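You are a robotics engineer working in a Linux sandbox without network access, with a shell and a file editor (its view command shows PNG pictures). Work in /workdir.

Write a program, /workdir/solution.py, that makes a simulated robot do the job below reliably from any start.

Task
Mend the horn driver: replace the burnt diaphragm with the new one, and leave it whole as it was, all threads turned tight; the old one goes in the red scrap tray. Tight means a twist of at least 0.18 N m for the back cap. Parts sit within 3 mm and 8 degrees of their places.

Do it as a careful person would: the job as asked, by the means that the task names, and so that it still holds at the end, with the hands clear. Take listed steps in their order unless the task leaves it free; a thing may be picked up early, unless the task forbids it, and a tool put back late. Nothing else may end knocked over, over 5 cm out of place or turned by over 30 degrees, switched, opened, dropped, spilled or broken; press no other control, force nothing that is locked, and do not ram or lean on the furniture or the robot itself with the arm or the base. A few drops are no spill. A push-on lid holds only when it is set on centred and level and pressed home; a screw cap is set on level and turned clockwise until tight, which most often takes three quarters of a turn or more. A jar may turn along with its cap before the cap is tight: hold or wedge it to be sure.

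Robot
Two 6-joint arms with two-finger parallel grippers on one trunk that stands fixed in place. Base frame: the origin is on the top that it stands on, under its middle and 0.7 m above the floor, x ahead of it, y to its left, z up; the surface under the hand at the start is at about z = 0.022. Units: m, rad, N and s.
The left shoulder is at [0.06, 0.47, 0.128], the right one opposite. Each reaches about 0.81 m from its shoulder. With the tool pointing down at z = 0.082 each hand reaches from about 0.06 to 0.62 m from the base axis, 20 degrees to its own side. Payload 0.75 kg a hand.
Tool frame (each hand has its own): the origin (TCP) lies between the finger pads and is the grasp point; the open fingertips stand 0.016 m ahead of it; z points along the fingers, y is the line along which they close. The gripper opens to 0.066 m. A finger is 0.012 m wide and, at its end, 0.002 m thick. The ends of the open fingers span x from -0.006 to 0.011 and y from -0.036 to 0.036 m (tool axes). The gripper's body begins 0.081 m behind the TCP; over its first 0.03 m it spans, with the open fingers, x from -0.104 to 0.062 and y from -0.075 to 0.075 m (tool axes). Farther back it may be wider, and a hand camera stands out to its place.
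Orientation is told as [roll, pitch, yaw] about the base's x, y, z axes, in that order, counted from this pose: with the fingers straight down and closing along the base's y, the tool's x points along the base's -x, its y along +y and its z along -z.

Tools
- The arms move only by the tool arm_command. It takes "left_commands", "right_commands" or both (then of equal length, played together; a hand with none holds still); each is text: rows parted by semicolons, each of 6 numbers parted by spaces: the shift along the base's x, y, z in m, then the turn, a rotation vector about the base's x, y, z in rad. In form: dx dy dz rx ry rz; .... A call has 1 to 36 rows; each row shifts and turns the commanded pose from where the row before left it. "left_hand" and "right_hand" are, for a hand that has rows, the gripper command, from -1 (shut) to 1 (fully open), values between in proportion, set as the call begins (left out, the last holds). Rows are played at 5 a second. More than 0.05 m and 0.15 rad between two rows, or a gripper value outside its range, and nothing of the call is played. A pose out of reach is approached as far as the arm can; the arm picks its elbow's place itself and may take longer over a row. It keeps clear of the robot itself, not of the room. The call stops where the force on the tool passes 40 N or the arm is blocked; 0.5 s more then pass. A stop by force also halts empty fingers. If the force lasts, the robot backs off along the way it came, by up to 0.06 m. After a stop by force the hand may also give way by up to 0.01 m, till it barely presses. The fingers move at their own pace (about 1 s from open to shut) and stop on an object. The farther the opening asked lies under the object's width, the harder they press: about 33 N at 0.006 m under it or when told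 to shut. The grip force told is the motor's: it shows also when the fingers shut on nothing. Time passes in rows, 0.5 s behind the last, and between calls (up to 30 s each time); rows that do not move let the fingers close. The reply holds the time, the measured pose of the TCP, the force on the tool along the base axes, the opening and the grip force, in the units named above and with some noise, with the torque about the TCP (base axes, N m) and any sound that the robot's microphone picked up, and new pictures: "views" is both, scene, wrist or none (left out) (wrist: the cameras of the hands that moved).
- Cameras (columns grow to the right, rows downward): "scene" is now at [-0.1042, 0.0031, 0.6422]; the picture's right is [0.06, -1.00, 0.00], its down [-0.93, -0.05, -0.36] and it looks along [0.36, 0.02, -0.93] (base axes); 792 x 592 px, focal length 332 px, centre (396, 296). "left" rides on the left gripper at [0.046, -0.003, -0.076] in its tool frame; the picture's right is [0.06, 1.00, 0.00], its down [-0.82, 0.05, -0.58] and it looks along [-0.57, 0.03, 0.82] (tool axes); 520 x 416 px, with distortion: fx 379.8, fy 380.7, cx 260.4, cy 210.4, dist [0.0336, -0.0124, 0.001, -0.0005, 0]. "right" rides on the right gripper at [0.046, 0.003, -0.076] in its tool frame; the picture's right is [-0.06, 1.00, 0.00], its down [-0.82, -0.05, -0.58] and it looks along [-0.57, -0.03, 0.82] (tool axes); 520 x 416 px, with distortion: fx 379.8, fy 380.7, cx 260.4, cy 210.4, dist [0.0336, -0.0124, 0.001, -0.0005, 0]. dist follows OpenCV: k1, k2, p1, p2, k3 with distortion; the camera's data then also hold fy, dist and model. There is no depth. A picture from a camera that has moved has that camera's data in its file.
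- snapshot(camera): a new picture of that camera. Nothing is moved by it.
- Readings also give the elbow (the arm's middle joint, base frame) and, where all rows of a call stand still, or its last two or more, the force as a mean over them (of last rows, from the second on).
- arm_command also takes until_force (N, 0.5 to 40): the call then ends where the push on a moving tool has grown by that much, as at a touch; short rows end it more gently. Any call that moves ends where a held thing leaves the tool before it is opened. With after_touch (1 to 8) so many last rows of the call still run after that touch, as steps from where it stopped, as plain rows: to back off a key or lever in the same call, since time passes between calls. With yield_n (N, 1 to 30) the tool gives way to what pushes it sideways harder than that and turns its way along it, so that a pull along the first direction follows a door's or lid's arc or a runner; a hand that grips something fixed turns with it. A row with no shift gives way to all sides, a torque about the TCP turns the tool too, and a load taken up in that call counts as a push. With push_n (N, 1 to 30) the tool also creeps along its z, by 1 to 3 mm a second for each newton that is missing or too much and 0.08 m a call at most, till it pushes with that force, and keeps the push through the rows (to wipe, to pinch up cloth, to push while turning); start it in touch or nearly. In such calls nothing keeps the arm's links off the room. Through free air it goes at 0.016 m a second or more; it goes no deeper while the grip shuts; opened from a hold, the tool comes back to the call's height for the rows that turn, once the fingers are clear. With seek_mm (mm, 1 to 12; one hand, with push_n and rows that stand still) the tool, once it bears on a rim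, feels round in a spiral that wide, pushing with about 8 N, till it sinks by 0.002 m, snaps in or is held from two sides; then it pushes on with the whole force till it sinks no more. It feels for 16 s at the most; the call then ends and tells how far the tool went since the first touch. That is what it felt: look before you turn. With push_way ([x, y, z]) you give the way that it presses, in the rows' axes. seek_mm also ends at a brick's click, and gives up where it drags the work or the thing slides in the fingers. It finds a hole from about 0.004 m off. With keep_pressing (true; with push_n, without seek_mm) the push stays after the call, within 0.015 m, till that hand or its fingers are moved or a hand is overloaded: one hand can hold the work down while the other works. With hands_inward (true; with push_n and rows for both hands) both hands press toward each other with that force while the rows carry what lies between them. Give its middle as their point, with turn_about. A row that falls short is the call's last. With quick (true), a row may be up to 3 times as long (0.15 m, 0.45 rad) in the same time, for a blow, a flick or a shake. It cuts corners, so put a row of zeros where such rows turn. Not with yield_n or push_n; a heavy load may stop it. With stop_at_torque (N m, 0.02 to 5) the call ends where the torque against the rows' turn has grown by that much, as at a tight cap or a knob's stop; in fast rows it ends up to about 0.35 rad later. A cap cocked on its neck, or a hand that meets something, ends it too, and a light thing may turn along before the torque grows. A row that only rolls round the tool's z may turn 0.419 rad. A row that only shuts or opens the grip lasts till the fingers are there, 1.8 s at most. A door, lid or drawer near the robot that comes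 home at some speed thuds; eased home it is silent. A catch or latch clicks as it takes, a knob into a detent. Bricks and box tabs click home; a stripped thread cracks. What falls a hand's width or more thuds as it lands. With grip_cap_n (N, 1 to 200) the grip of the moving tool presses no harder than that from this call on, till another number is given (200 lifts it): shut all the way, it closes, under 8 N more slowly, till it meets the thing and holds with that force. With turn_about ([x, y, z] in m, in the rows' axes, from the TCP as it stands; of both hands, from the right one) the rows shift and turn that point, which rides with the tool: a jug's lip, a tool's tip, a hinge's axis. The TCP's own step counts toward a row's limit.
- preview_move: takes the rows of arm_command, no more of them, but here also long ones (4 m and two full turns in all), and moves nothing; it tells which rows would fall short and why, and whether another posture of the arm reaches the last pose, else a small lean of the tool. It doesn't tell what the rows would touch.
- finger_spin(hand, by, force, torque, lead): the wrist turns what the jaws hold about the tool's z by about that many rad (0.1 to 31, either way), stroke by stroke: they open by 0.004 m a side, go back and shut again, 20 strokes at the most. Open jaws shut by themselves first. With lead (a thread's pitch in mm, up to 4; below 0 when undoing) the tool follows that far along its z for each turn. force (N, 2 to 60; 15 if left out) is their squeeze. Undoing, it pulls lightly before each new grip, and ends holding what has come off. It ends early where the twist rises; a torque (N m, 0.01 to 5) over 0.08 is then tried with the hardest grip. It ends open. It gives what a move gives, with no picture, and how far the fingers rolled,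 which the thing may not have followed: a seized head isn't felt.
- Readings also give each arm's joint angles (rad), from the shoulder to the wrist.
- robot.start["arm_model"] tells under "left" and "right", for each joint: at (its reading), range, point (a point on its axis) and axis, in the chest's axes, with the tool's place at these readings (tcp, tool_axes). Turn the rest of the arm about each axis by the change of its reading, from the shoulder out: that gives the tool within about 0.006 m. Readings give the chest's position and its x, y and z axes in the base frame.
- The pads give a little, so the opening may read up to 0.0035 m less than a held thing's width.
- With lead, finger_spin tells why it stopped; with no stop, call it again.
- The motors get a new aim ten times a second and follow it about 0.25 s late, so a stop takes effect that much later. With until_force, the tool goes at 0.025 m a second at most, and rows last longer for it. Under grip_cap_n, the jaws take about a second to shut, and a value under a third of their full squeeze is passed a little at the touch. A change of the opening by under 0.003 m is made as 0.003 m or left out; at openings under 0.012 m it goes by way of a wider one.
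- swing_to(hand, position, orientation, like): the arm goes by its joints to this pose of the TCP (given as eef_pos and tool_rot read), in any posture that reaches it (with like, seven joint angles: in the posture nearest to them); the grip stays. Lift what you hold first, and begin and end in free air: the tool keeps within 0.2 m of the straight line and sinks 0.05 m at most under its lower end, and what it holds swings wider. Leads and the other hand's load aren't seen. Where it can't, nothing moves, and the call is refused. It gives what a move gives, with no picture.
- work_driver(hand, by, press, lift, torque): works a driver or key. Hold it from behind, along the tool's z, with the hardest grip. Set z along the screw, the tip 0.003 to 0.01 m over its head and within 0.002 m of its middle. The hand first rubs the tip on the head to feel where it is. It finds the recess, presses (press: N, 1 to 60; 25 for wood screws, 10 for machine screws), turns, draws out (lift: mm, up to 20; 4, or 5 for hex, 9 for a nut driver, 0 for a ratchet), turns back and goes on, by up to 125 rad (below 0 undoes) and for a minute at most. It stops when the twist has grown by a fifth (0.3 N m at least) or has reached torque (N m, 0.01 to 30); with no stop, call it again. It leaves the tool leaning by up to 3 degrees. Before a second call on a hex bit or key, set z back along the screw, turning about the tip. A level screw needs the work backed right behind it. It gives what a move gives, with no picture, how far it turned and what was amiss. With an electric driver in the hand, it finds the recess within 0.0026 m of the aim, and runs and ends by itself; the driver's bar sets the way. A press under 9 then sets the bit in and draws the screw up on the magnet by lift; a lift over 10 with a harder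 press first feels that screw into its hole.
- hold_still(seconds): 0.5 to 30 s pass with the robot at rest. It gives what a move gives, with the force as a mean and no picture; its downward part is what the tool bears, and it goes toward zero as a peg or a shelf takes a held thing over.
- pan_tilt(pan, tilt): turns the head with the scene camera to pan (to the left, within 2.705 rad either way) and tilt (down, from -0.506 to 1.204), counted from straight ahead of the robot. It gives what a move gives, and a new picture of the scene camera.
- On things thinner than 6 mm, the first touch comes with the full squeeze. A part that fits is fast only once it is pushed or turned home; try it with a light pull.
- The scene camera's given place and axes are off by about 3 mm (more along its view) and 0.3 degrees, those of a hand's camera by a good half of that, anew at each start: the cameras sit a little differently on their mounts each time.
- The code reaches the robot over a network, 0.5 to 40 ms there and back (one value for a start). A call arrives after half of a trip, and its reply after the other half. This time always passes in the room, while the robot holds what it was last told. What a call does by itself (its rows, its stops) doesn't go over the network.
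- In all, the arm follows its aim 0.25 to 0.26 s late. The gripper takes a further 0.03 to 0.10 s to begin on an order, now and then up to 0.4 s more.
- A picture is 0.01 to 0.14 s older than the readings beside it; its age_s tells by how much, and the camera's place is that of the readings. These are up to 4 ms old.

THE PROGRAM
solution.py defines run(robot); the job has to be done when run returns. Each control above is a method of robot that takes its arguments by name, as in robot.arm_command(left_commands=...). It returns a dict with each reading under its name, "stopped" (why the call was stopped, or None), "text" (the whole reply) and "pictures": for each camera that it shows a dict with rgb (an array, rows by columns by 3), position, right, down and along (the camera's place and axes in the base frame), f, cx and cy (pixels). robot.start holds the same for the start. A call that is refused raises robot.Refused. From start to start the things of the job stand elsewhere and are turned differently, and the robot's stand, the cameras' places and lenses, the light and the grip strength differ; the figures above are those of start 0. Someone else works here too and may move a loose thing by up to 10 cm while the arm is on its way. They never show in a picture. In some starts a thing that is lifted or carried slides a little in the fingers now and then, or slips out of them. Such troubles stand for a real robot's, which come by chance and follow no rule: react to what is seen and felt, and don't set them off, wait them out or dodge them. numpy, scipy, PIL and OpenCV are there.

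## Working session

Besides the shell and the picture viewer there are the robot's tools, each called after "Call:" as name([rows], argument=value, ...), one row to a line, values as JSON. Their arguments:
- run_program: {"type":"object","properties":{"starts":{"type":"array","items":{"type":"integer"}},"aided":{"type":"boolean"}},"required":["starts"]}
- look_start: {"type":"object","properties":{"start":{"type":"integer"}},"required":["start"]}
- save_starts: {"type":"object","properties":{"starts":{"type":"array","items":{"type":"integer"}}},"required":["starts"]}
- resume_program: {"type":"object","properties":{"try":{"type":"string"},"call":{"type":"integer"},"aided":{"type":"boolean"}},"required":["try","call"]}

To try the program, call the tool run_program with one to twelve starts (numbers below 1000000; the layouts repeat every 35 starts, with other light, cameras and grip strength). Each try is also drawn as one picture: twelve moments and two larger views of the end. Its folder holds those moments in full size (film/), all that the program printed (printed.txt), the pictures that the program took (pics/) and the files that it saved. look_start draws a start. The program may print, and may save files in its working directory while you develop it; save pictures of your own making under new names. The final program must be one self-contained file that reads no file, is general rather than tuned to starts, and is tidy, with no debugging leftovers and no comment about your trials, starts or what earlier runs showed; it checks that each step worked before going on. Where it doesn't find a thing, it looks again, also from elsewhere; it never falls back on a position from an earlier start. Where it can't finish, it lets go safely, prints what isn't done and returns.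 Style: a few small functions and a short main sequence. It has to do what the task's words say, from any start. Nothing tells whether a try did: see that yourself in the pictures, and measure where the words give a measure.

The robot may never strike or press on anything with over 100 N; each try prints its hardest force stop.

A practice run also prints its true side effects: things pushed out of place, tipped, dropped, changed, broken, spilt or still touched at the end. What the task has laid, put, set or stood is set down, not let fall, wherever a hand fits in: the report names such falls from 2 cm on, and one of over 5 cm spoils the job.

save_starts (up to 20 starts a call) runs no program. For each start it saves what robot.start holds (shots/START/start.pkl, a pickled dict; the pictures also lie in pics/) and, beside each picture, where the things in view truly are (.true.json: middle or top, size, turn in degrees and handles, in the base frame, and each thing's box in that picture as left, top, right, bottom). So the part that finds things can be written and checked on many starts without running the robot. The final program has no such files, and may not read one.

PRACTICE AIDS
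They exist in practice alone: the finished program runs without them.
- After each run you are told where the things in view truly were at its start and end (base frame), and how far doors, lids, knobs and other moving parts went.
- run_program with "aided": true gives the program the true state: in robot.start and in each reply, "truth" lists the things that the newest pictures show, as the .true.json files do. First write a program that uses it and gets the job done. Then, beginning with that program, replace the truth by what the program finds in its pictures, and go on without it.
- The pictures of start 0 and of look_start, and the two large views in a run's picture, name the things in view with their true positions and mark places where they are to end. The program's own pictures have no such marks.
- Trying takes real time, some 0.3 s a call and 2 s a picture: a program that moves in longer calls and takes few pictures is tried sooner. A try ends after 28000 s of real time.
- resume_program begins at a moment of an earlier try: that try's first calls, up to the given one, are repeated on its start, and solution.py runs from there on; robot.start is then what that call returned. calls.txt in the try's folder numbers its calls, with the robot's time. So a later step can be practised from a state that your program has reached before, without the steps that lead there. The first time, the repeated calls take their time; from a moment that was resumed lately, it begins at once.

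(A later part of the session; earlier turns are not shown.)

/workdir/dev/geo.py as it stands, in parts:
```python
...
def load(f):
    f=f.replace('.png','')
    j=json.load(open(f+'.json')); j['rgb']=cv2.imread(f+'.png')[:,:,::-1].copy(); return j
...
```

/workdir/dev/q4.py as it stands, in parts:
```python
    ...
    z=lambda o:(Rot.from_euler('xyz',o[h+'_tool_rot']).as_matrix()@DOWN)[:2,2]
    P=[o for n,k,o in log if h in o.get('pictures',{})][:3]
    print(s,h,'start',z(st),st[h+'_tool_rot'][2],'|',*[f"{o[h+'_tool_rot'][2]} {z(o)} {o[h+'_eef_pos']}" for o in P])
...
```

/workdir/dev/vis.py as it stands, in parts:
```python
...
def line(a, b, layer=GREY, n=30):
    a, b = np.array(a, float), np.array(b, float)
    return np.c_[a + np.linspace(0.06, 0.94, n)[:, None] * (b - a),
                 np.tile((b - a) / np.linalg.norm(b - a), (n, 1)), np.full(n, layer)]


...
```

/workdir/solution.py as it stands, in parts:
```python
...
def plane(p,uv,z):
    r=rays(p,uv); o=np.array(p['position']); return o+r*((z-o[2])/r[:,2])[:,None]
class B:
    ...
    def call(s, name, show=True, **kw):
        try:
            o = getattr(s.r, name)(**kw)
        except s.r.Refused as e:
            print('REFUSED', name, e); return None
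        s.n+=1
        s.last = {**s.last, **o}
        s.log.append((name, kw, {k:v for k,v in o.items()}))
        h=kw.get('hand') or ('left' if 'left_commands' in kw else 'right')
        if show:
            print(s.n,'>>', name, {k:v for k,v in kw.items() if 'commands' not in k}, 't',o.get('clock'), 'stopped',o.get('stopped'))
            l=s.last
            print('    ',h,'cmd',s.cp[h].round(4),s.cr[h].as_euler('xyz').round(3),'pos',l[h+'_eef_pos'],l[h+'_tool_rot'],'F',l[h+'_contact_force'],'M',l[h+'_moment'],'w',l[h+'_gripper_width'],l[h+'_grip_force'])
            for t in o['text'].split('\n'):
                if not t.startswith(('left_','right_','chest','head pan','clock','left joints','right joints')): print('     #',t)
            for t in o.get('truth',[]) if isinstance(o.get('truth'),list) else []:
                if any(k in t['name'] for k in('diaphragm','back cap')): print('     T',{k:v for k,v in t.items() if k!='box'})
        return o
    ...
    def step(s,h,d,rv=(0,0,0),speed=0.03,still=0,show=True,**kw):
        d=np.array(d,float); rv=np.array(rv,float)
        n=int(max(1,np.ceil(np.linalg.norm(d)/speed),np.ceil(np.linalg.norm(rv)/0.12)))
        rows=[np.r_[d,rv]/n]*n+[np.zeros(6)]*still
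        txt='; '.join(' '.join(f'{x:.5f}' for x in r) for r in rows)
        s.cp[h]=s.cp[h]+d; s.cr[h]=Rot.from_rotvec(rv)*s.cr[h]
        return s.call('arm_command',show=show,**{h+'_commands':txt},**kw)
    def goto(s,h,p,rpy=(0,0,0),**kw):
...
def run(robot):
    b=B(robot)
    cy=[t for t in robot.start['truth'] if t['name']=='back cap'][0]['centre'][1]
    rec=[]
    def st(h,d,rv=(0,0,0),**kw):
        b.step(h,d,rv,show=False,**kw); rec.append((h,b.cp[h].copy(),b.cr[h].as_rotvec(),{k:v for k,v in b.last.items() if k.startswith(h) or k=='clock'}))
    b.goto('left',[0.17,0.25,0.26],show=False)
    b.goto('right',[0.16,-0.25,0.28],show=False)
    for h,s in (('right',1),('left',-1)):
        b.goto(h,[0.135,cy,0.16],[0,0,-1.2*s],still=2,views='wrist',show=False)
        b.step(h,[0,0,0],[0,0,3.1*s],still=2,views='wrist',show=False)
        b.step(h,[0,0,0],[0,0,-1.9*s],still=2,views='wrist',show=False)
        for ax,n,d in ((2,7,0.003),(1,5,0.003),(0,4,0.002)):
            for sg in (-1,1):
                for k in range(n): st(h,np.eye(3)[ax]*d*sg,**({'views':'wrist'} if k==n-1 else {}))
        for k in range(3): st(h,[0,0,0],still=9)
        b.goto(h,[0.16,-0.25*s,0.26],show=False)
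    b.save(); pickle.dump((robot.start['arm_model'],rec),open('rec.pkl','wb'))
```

```bash
cd /workdir; df -h . | tail -1; mkdir -p src; cat > src/1_vision.py <<'E'
"""Replace a horn driver's diaphragm: cap off, clamp ring off, swap, ring on, cap tight."""
from dataclasses import dataclass
from typing import Callable

import cv2
import numpy as np
from numpy.linalg import inv, norm
from scipy.ndimage import distance_transform_edt, gaussian_filter, map_coordinates
from scipy.optimize import least_squares
from scipy.spatial.transform import Rotation

GREY, BLUE, RED, STRIPE = range(4)


class Trouble(Exception):
    """A step did not work."""


# ---------------------------------------------------------------- poses (4 x 4 matrices)

def frame(place=(0, 0, 0), turn=(0, 0, 0)):
    pose = np.eye(4)
    pose[:3, :3], pose[:3, 3] = Rotation.from_rotvec(turn).as_matrix(), place
    return pose


def upright(x=0.0, y=0.0, z=0.0, yaw=0.0):
    return frame((x, y, z), (0, 0, yaw))


def carried(pose, points):
    return np.asarray(points)[..., :3] @ pose[:3, :3].T + pose[:3, 3]


def gap(goal, pose):
    """Shift and turn that lead from pose to goal."""
    return np.r_[goal[:3, 3] - pose[:3, 3], Rotation.from_matrix(goal[:3, :3] @ pose[:3, :3].T).as_rotvec()]


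def yaw_of(pose):
    return np.arctan2(-pose[0, 1], pose[1, 1])


def wrapped(angle, period=2 * np.pi):
    return (angle + period / 2) % period - period / 2


DOWN = frame(turn=(0, np.pi, 0))


# ---------------------------------------------------------------- pictures

class View:
    """A picture with its camera; `pose` is where the camera is."""

    def __init__(self, picture, shift=0):
        self.pose = np.eye(4)
        self.pose[:3, :3] = Rotation.from_matrix(np.array([picture[k] for k in ("right", "down", "along")]).T).as_matrix()
        self.pose[:3, 3] = np.array(picture["position"]) + shift
        self.focal = np.array([picture["f"], picture.get("fy", picture["f"])])
        self.centre = np.array([picture["cx"], picture["cy"]])
        self.distortion = picture.get("dist", [0] * 5)
        self.rgb = picture["rgb"] / np.percentile(picture["rgb"], 70)
        red, green, blue = (gaussian_filter(self.rgb[..., k], 0.7) for k in range(3))
        grey = (red + green + blue) / 3
        self.layers = grey, 2 * (blue - red), 2 * (red - green), grey
        self.hidden = np.zeros(grey.shape, np.uint8)

    def pixels(self, points):
        local = carried(inv(self.pose), points)
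        x, y = np.moveaxis(local[..., :2] / np.maximum(local[..., 2:], 0.005), -1, 0)
        k1, k2, p1, p2, _ = self.distortion
        r = np.minimum(x * x + y * y, 2)
        scale = 1 + r * (k1 + r * k2)
        bent = x * scale + 2 * p1 * x * y + p2 * (r + 2 * x * x), y * scale + p1 * (r + 2 * y * y) + 2 * p2 * x * y
        return np.stack(bent, -1) * self.focal + self.centre

    def hide(self, points):
        hull = cv2.convexHull(np.round(self.pixels(points)).astype(np.int32))
        cv2.fillConvexPoly(self.hidden, hull, 1)
        cv2.polylines(self.hidden, [hull], True, 1, 5)


def sample(image, pixels, outside=np.nan):
    return map_coordinates(image, [pixels[..., 1], pixels[..., 0]], order=1, cval=outside)


# An edge model has one row per point: place, direction, colour layer. The layer is higher to the left.

def circle(radius, z, layer=GREY, sign=1, at=(0, 0), n=60):
    a = np.linspace(0, 2 * np.pi, n, endpoint=False)
    return np.c_[at[0] + radius * np.cos(a), at[1] + radius * np.sin(a), np.full(n, z),
                 -sign * np.sin(a), sign * np.cos(a), np.zeros(n), np.full(n, layer)]


def path(corners, layer=GREY, n=16):
    corners = np.array(corners, float)
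    return np.vstack([np.c_[a + np.linspace(0.1, 0.9, n)[:, None] * (b - a), np.tile((b - a) / norm(b - a), (n, 1)),
                            np.full(n, layer)] for a, b in zip(corners, corners[1:])])


def box(x0, x1, y0, y1, z, layer, n):
    return path([(x1, y0, z), (x1, y1, z), (x0, y1, z), (x0, y0, z), (x1, y0, z)], layer, n)


def cylinder(radius, low, high):
    return np.vstack([circle(radius, low), circle(radius, high)])


def outline(radius, low, high, eye, layer, sign):
    """A cylinder's silhouette: the foot on the side of the eye, the top on the other."""
    edges = circle(radius, high, layer, sign)
    edges[edges[:, :2] @ eye[:2] > radius ** 2, 2] = low
    return edges


def edge_pixels(view, edges, pose):
    at = view.pixels(carried(pose, edges))
    along = view.pixels(carried(pose, edges[:, :3] + 1e-4 * edges[:, 3:6])) - at
    return at, along[:, ::-1] * [1, -1] / norm(along, axis=1, keepdims=True)


def contrast(view, edges, at, normal, spread):
    """Step in brightness across each edge at several trial pixels; NaN where it can't be seen."""
    steps = np.zeros(at.shape[:-1])
    for layer in np.unique(edges[:, 6]).astype(int):
        k = edges[:, 6] == layer
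        image, across = view.layers[layer], spread * normal[k, None]
        if layer == STRIPE:
            beside = np.maximum(sample(image, at[k] + 2.5 * across), sample(image, at[k] - 2.5 * across))
            steps[k] = sample(image, at[k]) - beside
        else:
            steps[k] = sample(image, at[k] + across) - sample(image, at[k] - across)
    return np.where(sample(view.hidden, at, 1) > 0, np.nan, steps)


def best_of(view, edges, pose, trials, spread):
    """Index of the trial (a copy of the edges' points, moved) that matches the picture best."""
    normal = edge_pixels(view, edges, pose)[1]
    steps = contrast(view, edges, view.pixels(carried(pose, trials)), normal, spread)
    return np.nan_to_num(np.clip(steps, -0.3, 0.3)).mean(0).argmax()


def slid_to_match(view, edges, pose, reach):
    """Coarse search in the thing's own plane."""
    step = 2.5 * norm(carried(pose, edges).mean(0) - view.pose[:3, 3]) / view.focal[0]
    row = np.arange(-reach, reach + step, step)
    shifts = np.stack(np.meshgrid(row, row, [0]), -1).reshape(-1, 3)
    return pose @ frame(shifts[best_of(view, edges, pose, edges[:, None, :3] + shifts, 2.5)])


def spun_to_match(view, edges, pose):
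    """Coarse search round the thing's own axis."""
    def score(trial):
        at, normal = edge_pixels(view, edges, trial)
        return np.nan_to_num(np.clip(contrast(view, edges, at[:, None], normal, 2), -0.4, 0.4)).sum()
    return max((pose @ upright(yaw=a) for a in np.arange(0, 2 * np.pi, 0.05)), key=score)


def fit(view, edges, pose, slack, reaches=(8, 5, 3, 2)):
    """Pose that lays the edges on the picture, and the share of them that match.

    slack: expected error of the pose given, as shift and turn in the thing's own axes.
    """
    slack, middle = np.array(slack, float), frame((0, 0, edges[:, 2].mean()))
    pivot, back = pose @ middle, inv(middle)

    def posed(x):
        return pivot @ frame(x[:3] * slack[:3], x[3:] * slack[3:]) @ back

    x = np.zeros(6)
    for reach in reaches:
        at, normal = edge_pixels(view, edges, posed(x))
        offsets = np.arange(-reach, reach + 0.1, 0.25)
        steps = contrast(view, edges, at[:, None] + normal[:, None] * offsets[:, None], normal, 1.0)
        seen = ~np.isnan(steps).any(1)
        peak = np.nan_to_num(steps).argmax(1)
        good = seen & (steps.max(1) > 0.05) & (peak > 0) & (peak < len(offsets) - 1)
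        found = (at + normal * offsets[peak, None])[good]

        def misses(x):
            return np.r_[((view.pixels(carried(posed(x), edges[good])) - found) * normal[good]).sum(1), x]

        result = least_squares(misses, x, loss="cauchy", f_scale=0.3 * reach)
        x = result.x
    return posed(x), np.sum(abs(result.fun[:-6]) < 1.0) / max(seen.sum(), 0.25 * len(edges))
E
cat > src/2_things.py <<'E'


# ---------------------------------------------------------------- the things
# Origins lie in the middle of the underside; red marks and the thick pin lie toward -y.

PIN_OFFSET, PIN_TOP = 0.0175, 0.071


def driver_edges(eye):
    plate = box(-0.05, 0.05, -0.065, 0.065, 0.0129, BLUE, 30)
    outward = plate[:, [4, 3]] * [1, -1]
    plate[((eye[:2] - plate[:, :2]) * outward).sum(1) > 0, 2] = 0.0009
    return np.vstack([plate, circle(0.0426, 0.0438, n=100), circle(0.004, 0.0438, RED, at=(0, -0.0368), n=12),
                      *(circle(0.0045, 0.0178, at=(0, y), n=12) for y in (-0.0542, 0.0542))])


def finger_edges(width):
    """Outline of both finger tips, in the tool's frame."""
    tip = np.array([(0.0124, 0.0096, -0.003), (0.008, 0.003, 0.0164), (0.008, 0, 0.0164),
                    (-0.0017, 0, 0.0164), (-0.0052, 0.0002, -0.003)]) + (0, width / 2, 0)
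    edges = np.vstack([path(tip[:2]), path(tip[2:])])
    return np.vstack([edges * [1, -1, 1, 1, -1, 1, 1], edges * [1, 1, 1, -1, -1, -1, 1]])


def finger_hulls(width):
    hull = np.array([(0.009, 0, 0.017), (-0.002, 0, 0.017), (0.009, 0.003, 0.017), (-0.015, 0, -0.052),
                     (-0.015, 0.05, -0.052), (0.024, 0.026, -0.052)]) + (0, width / 2, 0)
    return hull, hull * [1, -1, 1]


def cap_edges(eye):
    return np.vstack([circle(0.012, 0.045, STRIPE), outline(0.03, 0, 0.031, eye, GREY, -1)])


def ring_edges(eye):
    return np.vstack([outline(0.0225, 0, 0.009, eye, BLUE, -1), circle(0.0135, 0.009, BLUE)])


def new_edges(eye):
    return np.vstack([outline(0.0225, 0, 0.01, eye, BLUE, 1), circle(0.0125, 0.01, BLUE, -1)])


def burnt_edges(eye):
    return outline(0.0225, 0, 0.01, eye, GREY, -1)


RING_HOLES = np.vstack([circle(0.0023, 0.009, GREY, -1, (0, y), 12) for y in (-PIN_OFFSET, PIN_OFFSET)])
TABS = np.vstack([box(x - 0.0025, x + 0.0025, -0.022, -0.0145, 0.01, RED, 4) for x in (-0.008, 0.008)])
DIAPHRAGM_HOLES = np.vstack([circle(0.0025, 0.01, BLUE, -1, (0, -PIN_OFFSET), 12),
                             circle(0.0017, 0.01, BLUE, -1, (0, PIN_OFFSET), 12)])


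@dataclass(eq=False)
class Part:
    name: str
    radius: float
    height: float
    seat: float             # height of its underside when it sits on the driver
    width: float            # where it is gripped
    grip: tuple             # the TCP in its frame: to the side of the camera's opposite, and up
    edges: Callable         # round edges, as seen from a point
    marks: np.ndarray       # edges that show how it is turned
    period: float           # turn after which it looks the same
    colour: tuple           # layer and sign by which it stands out from the bench


CAP = Part("back cap", 0.03, 0.045, 0.045, 0.041, (0, 0.051), cap_edges, np.zeros((0, 7)), 0, (GREY, -1))
RING = Part("clamp ring", 0.0225, 0.009, 0.064, 0.045, (0.0025, 0.019), ring_edges, RING_HOLES, np.pi, (BLUE, -1))
BURNT = Part("burnt diaphragm", 0.0225, 0.01, 0.054, 0.045, (0.0025, 0.019), burnt_edges, TABS, 2 * np.pi, (GREY, -1))
NEW = Part("new diaphragm", 0.0225, 0.01, 0.054, 0.045, (0.0025, 0.019), new_edges,
           np.vstack([TABS, DIAPHRAGM_HOLES]), 2 * np.pi, (BLUE, 1))


def eye_in(view, pose):
    return (inv(pose) @ view.pose)[:3, 3]


def fit_part(view, part, pose, reach, tilt=0.02, depth=0.004):
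    """Pose of a part that lies within reach of the pose given, and how well it matches."""
    pose = slid_to_match(view, part.edges(eye_in(view, pose)), pose, reach)
    edges = part.edges(eye_in(view, pose))
    pose, match = fit(view, edges, pose, [0.005, 0.005, depth, tilt, tilt, 0])
    if not part.period:
        return pose, match
    pose = spun_to_match(view, part.marks, pose)
    edges = np.vstack([part.edges(eye_in(view, pose)), part.marks])
    return fit(view, edges, pose, [0.005, 0.005, depth, tilt, tilt, 0.1], (3, 2))


def fit_driver(view, pose, reach, top, tilt):
    """top: radius and height of what stands on the driver's neck."""
    edges, shown = driver_edges(eye_in(view, pose)), view.hidden.copy()
    pose = slid_to_match(view, edges, pose, reach)
    view.hide(carried(pose, cylinder(top[0], 0.045, top[1])))
    result = fit(view, edges, pose, [0.02, 0.02, 0.01, tilt, tilt, 0.1], (12, 8, 5, 3, 2))
    view.hidden = shown
    return result
E
cat > src/3_arm.py <<'E'


# ---------------------------------------------------------------- the arms

JOINTS = [0, 1, 3, 4, 5, 6]
FRICTION = np.array([0.003, 0.013, 0.009, 0.005, 0.005, 0.0025])   # how far each joint trails its aim
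LIGHT_JOINTS = [0, 4, 5]                                           # enough for x, y and yaw
FULL_OPENING = 0.066


class Arm:
    """One arm. Poses are in the frame of its own readings, which differs a little from the room's."""

    def __init__(self, robot, side):
        self.robot, self.side = robot, side
        self.model = robot.start["arm_model"][side]
        self.outward = 1 if side == "left" else -1
        self.aim = DOWN[:3, :3]
        self.way = np.zeros(6)
        self.mount, self.mount_match = np.zeros(3), 0
        self.read(robot.start)

    def read(self, reply):
        self.pose = frame(reply[self.side + "_eef_pos"], Rotation.from_euler("xyz", reply[self.side + "_tool_rot"]).as_rotvec()) @ DOWN
        self.angles = np.array(reply[self.side + "_joint angles"])
        self.width = reply[self.side + "_gripper_width"]
        self.moment = np.array(reply[self.side + "_moment"])
        self.stopped = reply["stopped"]

    def send(self, rows, opening=None, **options):
        if opening is not None:
            options[self.side + "_hand"] = 2 * opening / FULL_OPENING - 1
        options[self.side + "_commands"] = "; ".join(" ".join(f"{v:.5f}" for v in row) for row in rows)
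        self.read(self.robot.arm_command(**options))
        for row in rows:
            self.aim = Rotation.from_rotvec(row[3:]).as_matrix() @ self.aim

    def jacobian(self):
        pose, axes, points = np.eye(4), [], []
        for j in JOINTS:
            axes.append(pose[:3, :3] @ self.model["axis"][j])
            points.append(carried(pose, self.model["point"][j]))
            pose = frame(points[-1], axes[-1] * (self.angles[j] - self.model["at"][j])) @ frame(-points[-1]) @ pose
        return np.vstack([np.cross(axes, carried(pose, self.model["tcp"]) - points).T, np.transpose(axes)])

    def move(self, goal, pace=0.03, fine=False, **options):
        """Go straight to a pose; joints that change direction first get their friction taken up."""
        twist, jacobian = gap(goal, self.pose), self.jacobian()
        wanted = np.linalg.solve(jacobian, twist)
        if fine:
            wanted = np.zeros(6)
            wanted[LIGHT_JOINTS] = np.linalg.solve(jacobian[[0, 1, 5]][:, LIGHT_JOINTS], twist[[0, 1, 5]])
            twist = jacobian @ wanted
        way = np.where(abs(wanted) > 0.0008, np.sign(wanted), self.way)
        count = int(min(34, 1 + max(norm(twist[:3]) / pace, norm(twist[3:]) / 0.13)))
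        self.send([jacobian @ ((way - self.way) * FRICTION)] + [twist / count] * count + [np.zeros(6)], **options)
        self.way = way if norm(twist[:3]) < 0.03 else np.sign(np.linalg.solve(self.jacobian(), twist))

    def settle(self, goal, within=0.0006, **options):
        """Move, then correct by the readings."""
        for attempt in range(7):
            miss = gap(goal, self.pose)
            coarse = abs(miss[2]) > 1.5 * within or norm(miss[3:5]) > 0.006 + 5 * within
            if not coarse and norm(miss[:2]) < within and abs(miss[5]) < 15 * within:
                break
            self.move(goal, fine=not coarse or attempt > 3, **options)

    def grip(self, opening, force=200):
        self.send([np.zeros(6)] * 5, opening, grip_cap_n=force)

    def look(self):
        """A wrist picture with the fingers masked; their outline tells how the camera sits on its mount."""
        picture = self.robot.snapshot(camera=self.side)["pictures"][self.side]
        if self.mount_match < 0.9 and self.width > FULL_OPENING - 0.001:
            view, edges = View(picture), finger_edges(self.width)
            pose, match = fit(view, edges, slid_to_match(view, edges, self.pose, 0.007), [0.004] * 3 + [0] * 3, (10, 6, 3, 2))
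            if match > self.mount_match:
                self.mount, self.mount_match = -(inv(self.pose) @ pose)[:3, 3], match
        view = View(picture, self.pose[:3, :3] @ self.mount)
        for hull in finger_hulls(self.width):
            view.hide(carried(self.pose, hull))
        return view
E
cat > src/9_debug.py <<'E'


# ================================================================ debugging harness (not part of the final program)
import pickle as _pk, time as _time
np.set_printoptions(suppress=True, linewidth=220, precision=4)
_S = dict(n=0, k=0, t=0, view=None, im=None, rec=[], truth={})
_f = None
def log(*a):
    global _f
    if _f is None: _f = open('log.txt', 'w')
    print(*a, file=_f, flush=True)
def mm(v): return '[' + ' '.join(f'{1e3*x:.1f}' for x in v) + ']'
def ps(T): return mm(T[:3, 3]) + ' tilt' + mm(T[:2, 2] * np.sign(T[2, 2])) + f' yaw {yaw_of(T):.3f}'
class _Robot:
    def __init__(s, r): s.r = r; s.start = r.start; s.Refused = r.Refused
    def __getattr__(s, name):
        def call(**kw):
            o = getattr(s.r, name)(**kw); _S['n'] += 1; _S['t'] = o.get('clock', _S['t'])
            _S['rec'].append((_S['n'], name, kw, {k: v for k, v in o.items() if k not in ('pictures', 'truth')}))
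            extra = [t for t in o['text'].split('\n') if not t.startswith(('left_', 'right_', 'chest', 'head pan', 'clock', 'left joints', 'right joints', 'truth'))]
            if name == 'arm_command':
                h = 'left' if 'left_commands' in kw else 'right'
                rows = np.array([r.split() for r in kw[h + '_commands'].split(';')], float); z = (Rotation.from_euler('xyz', o[h + '_tool_rot']).as_matrix() @ DOWN[:3, :3])[:2, 2]
                log(f"{_S['n']} {_S['t']:.0f}s {h[0]} d{mm(rows.sum(0))}", {k: round(v, 2) for k, v in kw.items() if 'commands' not in k} or '', '->', mm(o[h + '_eef_pos']), mm(-z), o[h + '_tool_rot'][2],
                    'F', *o[h + '_contact_force'], 'Mz', o[h + '_moment'][2], 'w', o[h + '_gripper_width'], o[h + '_grip_force'], o['stopped'] or '', *extra)
            elif name != 'snapshot': log(_S['n'], name, kw, o['stopped'], *extra)
            if isinstance(o.get('truth'), list):
                for t in o['truth']:
                    if any(k in t['name'] for k in ('diaphragm', 'back cap', 'clamp', 'magnet')):
                        v = (t.get('centre'), t.get('yaw'), t.get('tilt'))
                        if _S['truth'].get(t['name']) != v: _S['truth'][t['name']] = v; log('      T', t['name'], *v)
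            return o
        return call
_view_init = View.__init__
def _vi(self, picture, shift=0):
    _view_init(self, picture, shift); self.n = _S['n']; self.raw = picture['rgb']; self.drawn = None
View.__init__ = _vi
_fit = fit
def fit(view, edges, pose, slack, reaches=(8, 5, 3, 2)):
    out, q = _fit(view, edges, pose, slack, reaches)
    if view.drawn is None: view.drawn = np.ascontiguousarray((255 * (view.raw[:, :, ::-1] / 255) ** .7).astype(np.uint8))
    at = edge_pixels(view, edges, out)[0]; hid = sample(view.hidden, at, 1) > 0
    for u, h in zip(np.round(at).astype(int), hid):
        if not h and 0 <= u[0] < view.drawn.shape[1] and 0 <= u[1] < view.drawn.shape[0]: view.drawn[u[1], u[0]] = (0, 255, 0)
    cv2.imwrite(f'fit{view.n:03d}.png', view.drawn)
    return out, q
_fp, _fd = fit_part, fit_driver
def fit_part(view, part, pose, *a, **k):
    out, q = _fp(view, part, pose, *a, **k); log(f'   {view.n} see {part.name} q {q:.2f}', ps(out), 'moved', mm(gap(out, pose)[:3]))
    _pk.dump((part.name, view.pose, np.packbits(view.hidden), pose, a, k, out, q), open(f'see{view.n:03d}_{part.name[:3]}.pkl', 'wb')); return out, q
def fit_driver(view, pose, *a, **k):
    out, q = _fd(view, pose, *a, **k); log(f'   {view.n} see driver q {q:.2f}', ps(out), 'moved', mm(gap(out, pose)[:3]))
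    _pk.dump(('driver', view.pose, np.packbits(view.hidden), pose, a, k, out, q), open(f'see{view.n:03d}_dri.pkl', 'wb')); return out, q
_run = run
def run(robot):
    try: _run(_Robot(robot))
    finally: _pk.dump((robot.start['arm_model'], _S['rec']), open('rec.pkl', 'wb'))
E
cat > dev/exp1.py <<'E'


def run(robot):
    arms=[Arm(robot,s) for s in('left','right')]
    for a in arms:
        a.move(upright(0.17,0.26*a.outward,0.26,-a.outward*np.pi/2)@DOWN)
    robot.pan_tilt(pan=0,tilt=1.2)
    cy=[t for t in robot.start['truth'] if t['name']=='back cap'][0]['centre'][1]
    rng=np.random.default_rng(0)
    for a in arms:
        yaw=-a.outward*np.pi/2
        d=upright(.14,cy,0)
        a.move(d@upright(0,0,.17,yaw)@DOWN)
        for z in(.17,.13,.115):
            if z<.17: a.settle(d@upright(0,0,z,yaw)@DOWN); log('MISS',mm(gap(d@upright(0,0,z,yaw)@DOWN,a.pose)))
            v=a.look(); d,q=fit_driver(v,d,.025 if z==.17 else .004,(.031,.08),.1); fit_part(v,CAP,d@upright(z=CAP.seat),.004)
            log('mount',mm(a.mount),a.mount_match)
        for k in range(4):
            g=d@frame(np.r_[rng.uniform(-.004,.004,2),.14],np.r_[rng.uniform(-.02,.02,2),0])@upright(yaw=yaw)@DOWN
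            a.move(g); a.settle(g,.0004); log('MISS',mm(gap(g,a.pose)))
            for dz in(.008,.016):
                h=upright(z=-dz)@g; a.move(h,.003); log('DOWN',mm(gap(h,a.pose)))
            a.move(g,.003); log('UP',mm(gap(g,a.pose)))
        a.move(upright(0.17,0.26*a.outward,0.26,yaw)@DOWN)
E
cat src/1_vision.py src/2_things.py src/3_arm.py dev/exp1.py src/9_debug.py > solution.py; python -c "import solution"
```

```text
/dev/vda        252G  1.8G   80G   3% /
```

Call:
run_program(starts=[1,3,8,4], aided=true)

```text
start 1: the program ran to its end; ended at 154 s after 116 calls; force stops 0; side effects: none; picture: runs/010_start1/film.png
truly, at the start (base frame, m): new diaphragm middle [0.14, 0.127, 0.01], turned -118.0 degrees; back cap middle [0.14, -0.05, 0.067], turned -90.0 degrees; scrap top [0.098, -0.233, 0.004], turned -58.0 degrees; radio volume knob middle [0.341, 0.11, 0.106], turned to 0.0 degrees (shut 0.0, open 270.0); radio tuning knob middle [0.341, 0.133, 0.106], turned to 0.0 degrees (shut 0.0, open 270.0); radio tone knob middle [0.341, 0.156, 0.106], turned to 0.0 degrees (shut 0.0, open 270.0); amplifier board middle [0.356, -0.003, 0.066], turned -90.0 degrees; radio mode slider middle [0.34, 0.195, 0.104], slid to 0.0 (shut 0.0, open 0.012); blue amplifier lead middle [0.401, 0.009, 0.054]; three-inch woofer middle [0.399, -0.056, 0.067], turned -78.0 degrees; terminal tag middle [0.364, -0.082, 0.051], turned -40.0 degrees; small transformer middle [0.468, -0.007, 0.063], turned -132.0 degrees; portable radio middle [0.365, 0.196, 0.057], turned -90.0 degrees; subwoofer cabinet middle [0.407, -0.373, 0.109], turned -54.0 degrees; square speaker box middle [0.405, -0.047, 0.026], turned -90.0 degrees; short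 cream wire middle [0.409, -0.099, 0.051], turned -90.0 degrees
truly, at the end (base frame, m): new diaphragm middle [0.14, 0.127, 0.01], turned -118.0 degrees; back cap middle [0.14, -0.05, 0.067], turned -90.0 degrees; scrap top [0.098, -0.233, 0.004], turned -58.0 degrees; radio tone knob middle [0.341, 0.156, 0.106], turned to 0.0 degrees (shut 0.0, open 270.0); radio tuning knob middle [0.341, 0.133, 0.106], turned to 0.0 degrees (shut 0.0, open 270.0); red scrap tray middle [0.098, -0.233, 0.013], turned -58.0 degrees; radio volume knob middle [0.341, 0.11, 0.106], turned to 0.0 degrees (shut 0.0, open 270.0); white parts tray middle [0.126, 0.177, 0.007], turned -118.0 degrees; black rubber strip middle [0.248, -0.349, 0.002], turned -89.0 degrees; pink repair ticket middle [0.29, -0.338, 0.001], its own corners [[0.301, -0.302, 0.0], [0.253, -0.337, 0.0], [0.279, -0.374, 0.0], [0.327, -0.339, 0.0]], 100% lying open; portable radio middle [0.365, 0.196, 0.057], turned -90.0 degrees; subwoofer cabinet middle [0.407, -0.373, 0.109], turned -54.0 degrees; horn driver magnet middle [0.14, -0.05, 0.036], turned -90.0 degrees; blue cable hank middle [0.433, 0.256, 0.062], turned -90.0 degrees; new four-inch woofer middle [0.31, 0.45, 0.024], turned -90.0 degrees; terminal tag middle [0.364, -0.082, 0.051], turned -40.0 degrees
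truly, parts that move: radio volume knob turns from 0 (shut) to 270 (open) degrees: 0 at the start, 0 to 0 on the way, 0 at the end; radio tuning knob turns from 0 (shut) to 270 (open) degrees: 0 at the start, 0 to 0 on the way, 0 at the end; radio tone knob turns from 0 (shut) to 270 (open) degrees: 0 at the start, 0 to 0 on the way, 0 at the end; radio mode slider slides from 0 (shut) to 12 (open) mm: 0 at the start, 0 to 0 on the way, 0 at the end; right bench drawer slides from 0 (shut) to 280 (open) mm: 0 at the start, 0 to 0 on the way, 0 at the end

start 3: the program ran to its end; ended at 164 s after 129 calls; force stops 0; side effects: none; picture: runs/010_start3/film.png
truly, at the start (base frame, m): new diaphragm middle [0.123, 0.143, 0.01], turned -88.0 degrees; back cap middle [0.14, -0.05, 0.067], turned -90.0 degrees; scrap top [0.107, -0.221, 0.004], turned -121.0 degrees; radio volume knob middle [0.341, 0.11, 0.106], turned to 0.0 degrees (shut 0.0, open 270.0); amplifier board middle [0.356, -0.003, 0.066], turned -90.0 degrees; radio tuning knob middle [0.341, 0.133, 0.106], turned to 0.0 degrees (shut 0.0, open 270.0); radio tone knob middle [0.341, 0.156, 0.106], turned to 0.0 degrees (shut 0.0, open 270.0); three-inch woofer middle [0.399, -0.056, 0.067], turned -78.0 degrees; blue amplifier lead middle [0.401, 0.009, 0.054]; terminal tag middle [0.364, -0.082, 0.051], turned -40.0 degrees; square speaker box middle [0.405, -0.047, 0.026], turned -90.0 degrees; short cream wire middle [0.409, -0.099, 0.051], turned -90.0 degrees; small transformer middle [0.468, -0.007, 0.063], turned -132.0 degrees; subwoofer cabinet middle [0.407, -0.373, 0.109], turned -54.0 degrees; horn driver magnet middle [0.14, -0.05, 0.036], turned -90.0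 degrees; red crocodile clip middle [0.482, -0.046, 0.053], turned 118.0 degrees
truly, at the end (base frame, m): new diaphragm middle [0.123, 0.143, 0.01], turned -88.0 degrees; back cap middle [0.14, -0.05, 0.067], turned -90.0 degrees; scrap top [0.107, -0.221, 0.004], turned -121.0 degrees; radio mode slider middle [0.34, 0.195, 0.104], slid to 0.0 (shut 0.0, open 0.012); radio tone knob middle [0.341, 0.156, 0.106], turned to 0.0 degrees (shut 0.0, open 270.0); radio tuning knob middle [0.341, 0.133, 0.106], turned to 0.0 degrees (shut 0.0, open 270.0); red scrap tray middle [0.107, -0.221, 0.013], turned -121.0 degrees; radio volume knob middle [0.341, 0.11, 0.106], turned to 0.0 degrees (shut 0.0, open 270.0); white parts tray middle [0.087, 0.18, 0.007], turned -88.0 degrees; black rubber strip middle [0.248, -0.349, 0.002], turned -89.0 degrees; portable radio middle [0.365, 0.196, 0.057], turned -90.0 degrees; pink repair ticket middle [0.29, -0.338, 0.001], its own corners [[0.301, -0.302, 0.0], [0.253, -0.337, 0.0], [0.279, -0.374, 0.0], [0.327, -0.339, 0.0]], 100% lying open; subwoofer cabinet middle [0.407, -0.373, 0.109], turned -54.0 degrees; blue cable hank middle [0.433, 0.256, 0.062], turned -90.0 degrees; horn driver magnet middle [0.14, -0.05, 0.036], turned -90.0 degrees; terminal tag middle [0.364, -0.082, 0.051], turned -40.0 degrees
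truly, parts that move: radio volume knob turns from 0 (shut) to 270 (open) degrees: 0 at the start, 0 to 0 on the way, 0 at the end; radio tuning knob turns from 0 (shut) to 270 (open) degrees: 0 at the start, 0 to 0 on the way, 0 at the end; radio tone knob turns from 0 (shut) to 270 (open) degrees: 0 at the start, 0 to 0 on the way, 0 at the end; right bench drawer slides from 0 (shut) to 280 (open) mm: 0 at the start, 0 to 0 on the way, 0 at the end; radio mode slider slides from 0 (shut) to 12 (open) mm: 0 at the start, 0 to 0 on the way, 0 at the end

start 8: the program ran to its end; ended at 166 s after 127 calls; force stops 0; side effects: none; picture: runs/010_start8/film.png
truly, at the start (base frame, m): new diaphragm middle [0.117, 0.171, 0.01], turned -115.0 degrees; back cap middle [0.14, 0.0, 0.067], turned -90.0 degrees; scrap top [0.138, -0.203, 0.004], turned -72.0 degrees; radio volume knob middle [0.341, 0.16, 0.106], turned to 0.0 degrees (shut 0.0, open 270.0); radio tuning knob middle [0.341, 0.183, 0.106], turned to 0.0 degrees (shut 0.0, open 270.0); radio tone knob middle [0.341, 0.206, 0.106], turned to 0.0 degrees (shut 0.0, open 270.0); radio mode slider middle [0.34, 0.245, 0.104], slid to 0.0 (shut 0.0, open 0.012); amplifier board middle [0.356, 0.047, 0.066], turned -90.0 degrees; blue amplifier lead middle [0.401, 0.059, 0.054]; portable radio middle [0.365, 0.246, 0.057], turned -90.0 degrees; three-inch woofer middle [0.399, -0.006, 0.067], turned -78.0 degrees; blue cable hank middle [0.433, 0.306, 0.062], turned -90.0 degrees; small transformer middle [0.468, 0.043, 0.063], turned -132.0 degrees; terminal tag middle [0.364, -0.032, 0.051], turned -40.0 degrees; subwoofer cabinet middle [0.407, -0.323, 0.109], turned -54.0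 degrees; square speaker box middle [0.405, 0.003, 0.026], turned -90.0 degrees
truly, at the end (base frame, m): new diaphragm middle [0.117, 0.171, 0.01], turned -115.0 degrees; back cap middle [0.14, 0.0, 0.067], turned -90.0 degrees; scrap top [0.138, -0.203, 0.004], turned -72.0 degrees; radio tone knob middle [0.341, 0.206, 0.106], turned to 0.0 degrees (shut 0.0, open 270.0); radio tuning knob middle [0.341, 0.183, 0.106], turned to 0.0 degrees (shut 0.0, open 270.0); radio volume knob middle [0.341, 0.16, 0.106], turned to 0.0 degrees (shut 0.0, open 270.0); red scrap tray middle [0.138, -0.203, 0.013], turned -72.0 degrees; white parts tray middle [0.101, 0.22, 0.007], turned -115.0 degrees; black rubber strip middle [0.248, -0.299, 0.002], turned -89.0 degrees; pink repair ticket middle [0.29, -0.288, 0.001], its own corners [[0.301, -0.252, 0.0], [0.252, -0.287, 0.0], [0.279, -0.324, 0.0], [0.327, -0.289, 0.0]], 100% lying open; subwoofer cabinet middle [0.407, -0.323, 0.109], turned -54.0 degrees; portable radio middle [0.365, 0.246, 0.057], turned -90.0 degrees; blue cable hank middle [0.433, 0.306, 0.062], turned -90.0 degrees; black speaker wire middle [0.409, -0.192, 0.024]; red speaker wire middle [0.409, -0.196, 0.024]; amplifier board middle [0.356, 0.047, 0.066], turned -90.0 degrees
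truly, parts that move: radio volume knob turns from 0 (shut) to 270 (open) degrees: 0 at the start, 0 to 0 on the way, 0 at the end; radio tuning knob turns from 0 (shut) to 270 (open) degrees: 0 at the start, 0 to 0 on the way, 0 at the end; radio tone knob turns from 0 (shut) to 270 (open) degrees: 0 at the start, 0 to 0 on the way, 0 at the end; radio mode slider slides from 0 (shut) to 12 (open) mm: 0 at the start, 0 to 0 on the way, 0 at the end; right bench drawer slides from 0 (shut) to 280 (open) mm: 0 at the start, 0 to 0 on the way, 0 at the end

start 4: the program ran to its end; ended at 168 s after 129 calls; force stops 0; side effects: none; picture: runs/010_start4/film.png
truly, at the start (base frame, m): new diaphragm middle [0.134, 0.13, 0.01], turned -107.0 degrees; back cap middle [0.14, -0.05, 0.067], turned -90.0 degrees; scrap top [0.127, -0.25, 0.004], turned -81.0 degrees; radio volume knob middle [0.341, 0.11, 0.106], turned to 0.0 degrees (shut 0.0, open 270.0); subwoofer cabinet middle [0.407, -0.373, 0.109], turned -54.0 degrees; radio tuning knob middle [0.341, 0.133, 0.106], turned to 0.0 degrees (shut 0.0, open 270.0); amplifier board middle [0.356, -0.003, 0.066], turned -90.0 degrees; radio tone knob middle [0.341, 0.156, 0.106], turned to 0.0 degrees (shut 0.0, open 270.0); three-inch woofer middle [0.399, -0.056, 0.067], turned -78.0 degrees; blue amplifier lead middle [0.401, 0.009, 0.054]; terminal tag middle [0.364, -0.082, 0.051], turned -40.0 degrees; pink repair ticket middle [0.29, -0.338, 0.001], its own corners [[0.301, -0.302, 0.0], [0.252, -0.337, 0.0], [0.279, -0.374, 0.0], [0.327, -0.339, 0.0]], 100% lying open; black rubber strip middle [0.248, -0.349, 0.002], turned -89.0 degrees; red speaker wire middle [0.409,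 -0.246, 0.024]; black speaker wire middle [0.409, -0.242, 0.024]; small transformer middle [0.468, -0.007, 0.063], turned -132.0 degrees
truly, at the end (base frame, m): new diaphragm middle [0.134, 0.13, 0.01], turned -107.0 degrees; back cap middle [0.14, -0.05, 0.067], turned -90.0 degrees; scrap top [0.127, -0.25, 0.004], turned -81.0 degrees; radio mode slider middle [0.34, 0.195, 0.104], slid to 0.0 (shut 0.0, open 0.012); radio tone knob middle [0.341, 0.156, 0.106], turned to 0.0 degrees (shut 0.0, open 270.0); red scrap tray middle [0.127, -0.25, 0.013], turned -81.0 degrees; radio tuning knob middle [0.341, 0.133, 0.106], turned to 0.0 degrees (shut 0.0, open 270.0); radio volume knob middle [0.341, 0.11, 0.106], turned to 0.0 degrees (shut 0.0, open 270.0); white parts tray middle [0.111, 0.177, 0.007], turned -107.0 degrees; black rubber strip middle [0.248, -0.349, 0.002], turned -89.0 degrees; portable radio middle [0.365, 0.196, 0.057], turned -90.0 degrees; pink repair ticket middle [0.29, -0.338, 0.001], its own corners [[0.301, -0.302, 0.0], [0.252, -0.337, 0.0], [0.279, -0.374, 0.0], [0.327, -0.339, 0.0]], 100% lying open; subwoofer cabinet middle [0.407, -0.373, 0.109], turned -54.0 degrees; horn driver magnet middle [0.14, -0.05, 0.036], turned -90.0 degrees; blue cable hank middle [0.433, 0.256, 0.062], turned -90.0 degrees; terminal tag middle [0.364, -0.082, 0.051], turned -40.0 degrees
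truly, parts that move: radio volume knob turns from 0 (shut) to 270 (open) degrees: 0 at the start, 0 to 0 on the way, 0 at the end; radio tuning knob turns from 0 (shut) to 270 (open) degrees: 0 at the start, 0 to 0 on the way, 0 at the end; radio tone knob turns from 0 (shut) to 270 (open) degrees: 0 at the start, 0 to 0 on the way, 0 at the end; right bench drawer slides from 0 (shut) to 280 (open) mm: 0 at the start, 0 to 0 on the way, 0 at the end; radio mode slider slides from 0 (shut) to 12 (open) mm: 0 at the start, 0 to 0 on the way, 0 at the end
```

```bash
cd /workdir; for s in 1 3 8 4; do echo == $s; grep -E "MISS|DOWN|UP" runs/010_start$s/log.txt | awk '{printf "%s%s", $0, ($1=="UP"?"\n":" ")}' | sed -E 's/(\[[^ ]+ [^ ]+ [^ ]+) ([-0-9]+)\.[0-9] ([-0-9]+)\.[0-9] ([-0-9]+)\.[0-9]\]/\1|\2 \3 \4]/g'; done; grep -E "see|mount" runs/010_start1/log.txt
```

```text
== 1
MISS [-0.4 -1.0 3.1|-6 5 -1] MISS [0.8 0.6 -1.9|-4 6 4] MISS [0.2 0.2 -0.6|4 1 5] DOWN [0.6 -0.9 -0.1|-2 -6 -5] DOWN [-0.8 -0.4 1.6|-2 5 -0] UP [1.0 1.8 -5.7|7 -1 1]
MISS [1.6 -0.7 -7.3|-5 10 1] DOWN [0.6 -1.6 1.9|-3 -10 0] DOWN [-1.1 -0.1 5.7|-7 3 2] UP [1.3 2.3 -1.7|3 -3 2]
MISS [1.1 1.9 -3.0|2 -2 -0] DOWN [-0.8 -2.2 2.0|-8 0 -4] DOWN [1.3 -1.1 0.5|-0 0 4] UP [-0.9 0.8 -2.4|5 0 -0]
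MISS [0.1 0.1 -0.4|-1 -1 -2] DOWN [-0.2 -0.1 0.9|-0 -1 -0] DOWN [1.8 -0.2 0.4|3 0 2] UP [-1.7 -0.2 -2.5|1 7 2]
MISS [-0.4 -0.2 3.9|-3 -5 -3] MISS [0.6 -0.3 -6.4|6 7 1] MISS [-0.5 -0.4 -3.6|-5 -6 -0] DOWN [-1.5 1.3 3.6|10 3 -0] DOWN [1.2 -0.4 1.2|2 -4 8] UP [-2.3 -0.2 -2.0|-0 3 -0]
MISS [-0.1 0.1 -0.0|-7 -2 2] DOWN [-2.3 -0.5 0.9|0 9 -0] DOWN [3.2 0.8 0.2|1 -11 2] UP [-2.5 -1.6 -1.1|-4 6 -8]
MISS [0.2 -0.2 -2.5|-4 7 7] DOWN [-0.1 0.9 5.4|12 -8 2] DOWN [-1.1 0.7 -2.0|-0 3 -4] UP [1.1 -1.2 -1.8|-4 -2 -2]
MISS [0.3 0.4 0.6|-4 3 0] DOWN [1.2 -1.2 0.4|-6 -5 4] DOWN [-2.3 0.5 0.0|2 4 2] UP [2.2 -1.9 -1.4|0 -0 -7]
== 3
MISS [0.1 0.3 -3.8|-2 -4 -4] MISS [-1.5 1.5 -6.8|9 -7 1] MISS [-1.1 0.9 3.3|6 13 4] DOWN [1.5 1.4 -0.0|3 -10 -0] DOWN [-1.8 -1.3 0.4|-4 9 -1] UP [-0.1 1.3 -2.1|4 -2 1]
MISS [0.2 -0.1 6.0|-7 3 -1] DOWN [1.5 2.5 -2.6|6 -3 6] DOWN [-3.8 -1.8 0.2|4 5 -4] UP [3.2 1.7 -4.3|6 -6 4]
MISS [0.7 0.3 -6.2|6 4 2] DOWN [0.4 -1.8 4.4|-4 -5 -0] DOWN [-0.7 -0.6 0.2|-4 -1 1] UP [-0.2 1.0 -0.7|2 8 0]
MISS [0.3 -0.5 3.4|9 -3 0] DOWN [-2.5 2.2 -4.3|14 8 2] DOWN [2.3 -0.7 3.4|-5 -9 -1] UP [-2.9 0.6 -2.3|-8 6 -2]
MISS [-0.8 0.8 1.2|-15 1 -1] MISS [0.0 0.4 -2.6|-1 8 4] MISS [1.8 -1.2 -0.6|-10 -4 -2] DOWN [-2.0 0.4 1.5|0 5 0] DOWN [1.1 -0.7 0.1|1 -2 2] UP [-3.3 -0.2 -1.0|1 4 0]
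MISS [-1.6 1.4 1.6|-6 -9 2] DOWN [-0.3 0.3 1.0|1 9 -2] DOWN [0.3 -1.0 -0.2|2 -6 -4] UP [-1.3 -1.5 -1.6|-4 8 4]
MISS [-0.2 -0.1 1.0|-10 -3 1] DOWN [-1.2 0.2 1.2|3 9 -0] DOWN [0.3 -0.2 -1.1|5 -7 2] UP [-0.7 -0.2 -0.5|-1 7 -1]
MISS [-1.4 -0.3 0.6|-12 1 0] DOWN [1.0 -0.1 -0.2|-3 3 0] DOWN [0.5 -0.4 0.1|-2 -2 -0] UP [-0.4 -0.9 -1.2|2 -4 2]
== 8
MISS [0.2 0.1 0.2|5 0 -1] MISS [-0.1 -0.4 1.3|1 8 -0] MISS [1.0 -1.9 1.1|-10 11 -2] DOWN [0.0 1.1 -0.3|8 -8 4] DOWN [-0.1 0.6 -0.5|6 2 4] UP [1.1 1.7 -0.3|-0 -2 0]
MISS [-1.9 -0.6 2.1|4 -3 1] DOWN [-0.0 0.1 -0.3|0 7 4] DOWN [-0.4 0.2 -1.3|0 0 -2] UP [0.1 1.3 1.3|-2 -4 -5]
MISS [-0.2 -1.0 4.5|-5 8 0] DOWN [1.8 1.1 -2.2|6 -7 -0] DOWN [-2.7 1.1 -1.6|8 4 -3] UP [1.6 0.8 -3.1|1 -2 4]
MISS [0.9 0.3 -5.5|2 -5 4] DOWN [-1.8 -2.1 5.4|-9 8 -0] DOWN [1.6 -0.4 1.9|-2 -7 -0] UP [-1.7 2.5 -3.0|-2 9 3]
MISS [1.7 0.6 -4.4|3 -3 1] MISS [-0.6 -1.0 -1.2|3 4 4] MISS [-0.2 -0.3 2.5|-6 9 0] DOWN [0.9 -1.8 0.1|-1 -5 0] DOWN [-1.0 1.5 0.4|0 5 -1] UP [-0.5 -1.0 -2.1|-1 0 5]
MISS [0.7 -1.7 -1.4|0 10 -4] DOWN [2.2 1.6 3.3|6 -10 2] DOWN [-1.5 1.4 -0.7|3 7 -0] UP [0.4 -2.0 -3.5|-0 -6 -0]
MISS [-0.3 -0.7 -1.2|-3 -5 0] DOWN [0.2 2.1 1.9|8 6 3] DOWN [0.6 -0.7 -0.0|0 -2 3] UP [-2.4 -0.8 -1.7|-1 5 -10]
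MISS [0.0 0.6 1.0|-5 0 1] DOWN [-0.6 -0.6 0.4|-3 4 4] DOWN [2.4 0.3 -0.1|0 -9 -2] UP [-1.9 -2.5 -2.2|-1 5 -0]
== 4
MISS [0.5 -0.6 4.3|-6 8 -1] MISS [0.6 0.6 1.8|-1 5 4] MISS [-0.1 -0.2 -3.5|0 -9 -0] DOWN [1.3 -2.2 3.3|-11 8 4] DOWN [0.8 0.2 0.3|0 -5 -0] UP [-1.4 1.0 -4.3|6 1 -5]
MISS [0.3 -0.3 1.4|-1 10 1] DOWN [-0.6 0.7 1.0|0 -5 0] DOWN [-0.1 -0.6 0.8|-5 5 3] UP [-0.3 0.8 -1.4|7 -8 -7]
MISS [0.1 0.3 -0.2|-6 2 0] DOWN [0.5 -0.2 2.6|-6 -4 0] DOWN [-3.3 -1.5 -0.3|-2 3 -1] UP [4.1 2.0 -7.1|12 -5 0]
MISS [2.0 0.6 -3.4|0 9 2] DOWN [0.8 -3.9 7.1|-18 -8 -1] DOWN [-0.7 0.2 0.4|3 5 4] UP [1.2 2.0 -3.7|5 -5 -5]
MISS [-0.3 0.6 -3.1|12 2 -5] MISS [-0.1 -0.4 0.6|-16 -2 -1] MISS [1.3 -0.7 1.9|-7 -5 6] DOWN [-1.9 -0.0 5.6|13 4 -5] DOWN [0.9 -0.8 -1.4|-6 -6 6] UP [-0.9 0.1 -2.6|-1 6 -5]
MISS [0.0 -0.9 2.7|-9 6 3] DOWN [0.0 -1.2 2.9|1 -0 0] DOWN [0.3 0.1 -0.4|3 -0 1] UP [0.4 -1.3 -1.5|-5 -2 -1]
MISS [-0.3 -0.0 0.1|7 -3 -0] DOWN [-0.6 2.8 3.5|7 3 -2] DOWN [2.4 -0.7 -1.7|-2 -4 -0] UP [-3.3 -2.2 -1.7|-2 7 -2]
MISS [-0.6 -0.1 1.1|-18 -4 3] DOWN [-0.6 1.1 2.4|11 7 -4] DOWN [0.7 -1.3 -0.8|-0 -10 0] UP [-1.1 -1.2 -2.8|-2 8 -4]
   5 see driver q 1.00 [140.1 -64.6 -2.0] tilt[-41.4 32.5] yaw -0.038 moved [0.1 -14.6 -2.0]
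   5 see back cap q 1.00 [138.2 -63.4 41.7] tilt[-42.3 33.5] yaw -0.038 moved [-0.0 -0.2 -1.3]
mount [1.7 -1.5 -1.3] 1.0
   13 see driver q 0.88 [138.4 -63.4 -1.6] tilt[-40.9 33.0] yaw -0.043 moved [-1.7 1.2 0.4]
   13 see back cap q 0.98 [136.5 -62.0 42.7] tilt[-42.7 32.0] yaw -0.043 moved [0.0 -0.0 -0.7]
mount [1.7 -1.5 -1.3] 1.0
   21 see driver q 0.91 [137.9 -63.0 -1.7] tilt[-41.3 32.7] yaw -0.043 moved [-0.5 0.5 -0.1]
   21 see back cap q 0.98 [136.1 -61.6 42.7] tilt[-41.4 32.3] yaw -0.043 moved [0.0 -0.1 -0.6]
mount [1.7 -1.5 -1.3] 1.0
   59 see driver q 0.97 [146.0 -48.7 -1.1] tilt[-29.6 4.0] yaw -0.021 moved [6.0 1.3 -1.1]
   59 see back cap q 0.99 [144.7 -48.3 43.2] tilt[-32.7 6.6] yaw -0.022 moved [0.0 0.1 -0.7]
mount [0.8 0.9 1.0] 0.9583333333333334
   67 see driver q 0.87 [144.2 -48.4 -0.9] tilt[-27.0 3.4] yaw -0.018 moved [-1.7 0.3 0.1]
   67 see back cap q 0.95 [143.0 -48.2 43.8] tilt[-31.7 6.7] yaw -0.019 moved [-0.1 0.0 -0.3]
mount [0.8 0.9 1.0] 0.9583333333333334
   75 see driver q 0.88 [144.2 -48.1 -1.1] tilt[-29.5 0.4] yaw -0.018 moved [-0.1 0.2 -0.1]
   75 see back cap q 0.96 [142.9 -48.0 43.7] tilt[-31.8 6.3] yaw -0.019 moved [0.0 0.1 -0.3]
mount [0.8 0.9 1.0] 0.9583333333333334
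```

```bash
cd /workdir; cat > dev/q5.py <<'E'
import sys,pickle,glob,numpy as np,cv2
sys.path.insert(0,'dev'); from h1 import jac; from plot import plot
from scipy.spatial.transform import Rotation as Rot
def series(d,h):
    model,rec=pickle.load(open(d+'/rec.pkl','rb')); st=pickle.load(open(f"shots/{d.split('start')[1]}/start.pkl",'rb'))
    cp=np.array(st[h+'_eef_pos']); cr=Rot.identity(); Q=[];E=[];TAU=[]
    for n,name,kw,o in rec:
        if h+'_commands' not in kw: continue
        rows=np.array([r.split() for r in kw[h+'_commands'].split(';')],float)
        for r in rows: cp=cp+r[:3]; cr=Rot.from_rotvec(r[3:])*cr
        q=np.array(o[h+'_joint angles']); J,_=jac(model[h],q)
        E.append(np.linalg.solve(J,np.r_[cp-o[h+'_eef_pos'],(cr*Rot.from_euler('xyz',o[h+'_tool_rot']).inv()).as_rotvec()])); Q.append(q[[0,1,3,4,5,6]])
        TAU.append(J.T@np.r_[o[h+'_contact_force'],o[h+'_moment']])
    return np.array(Q),np.array(E),np.array(TAU)
if __name__=='__main__':
  A=[]
  for j in range(6):
    row=[]
    for d,h in [('runs/010_start1','right'),('runs/010_start3','right'),('runs/010_start8','left'),('runs/010_start4','left')]:
        Q,E,T=series(d,h); dq=np.diff(Q[:,j])[2:-1]*1e3; e=E[3:-1,j]*1e3
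        im=np.full((190,380,3),255,np.uint8); m=np.median(e)
        for g in range(-30,31,10): cv2.line(im,(0,95-3*g),(380,95-3*g),(220,220,220)); cv2.line(im,(190+5*g,0),(190+5*g,190),(220,220,220))
        for a,b in zip(dq,e): cv2.circle(im,(int(190+5*np.clip(a,-37,37)),int(95-3*(b-m))),2,(200,0,0),-1)
        cv2.putText(im,f'{d[-6:]} {h} j{j+1} mid {m:.0f}',(3,12),0,.45,(0,0,0)); row.append(im)
    A.append(np.hstack(row))
  cv2.imwrite('dev/z.png',np.vstack(A))
E
python dev/q5.py
```

```text
(no output)
```

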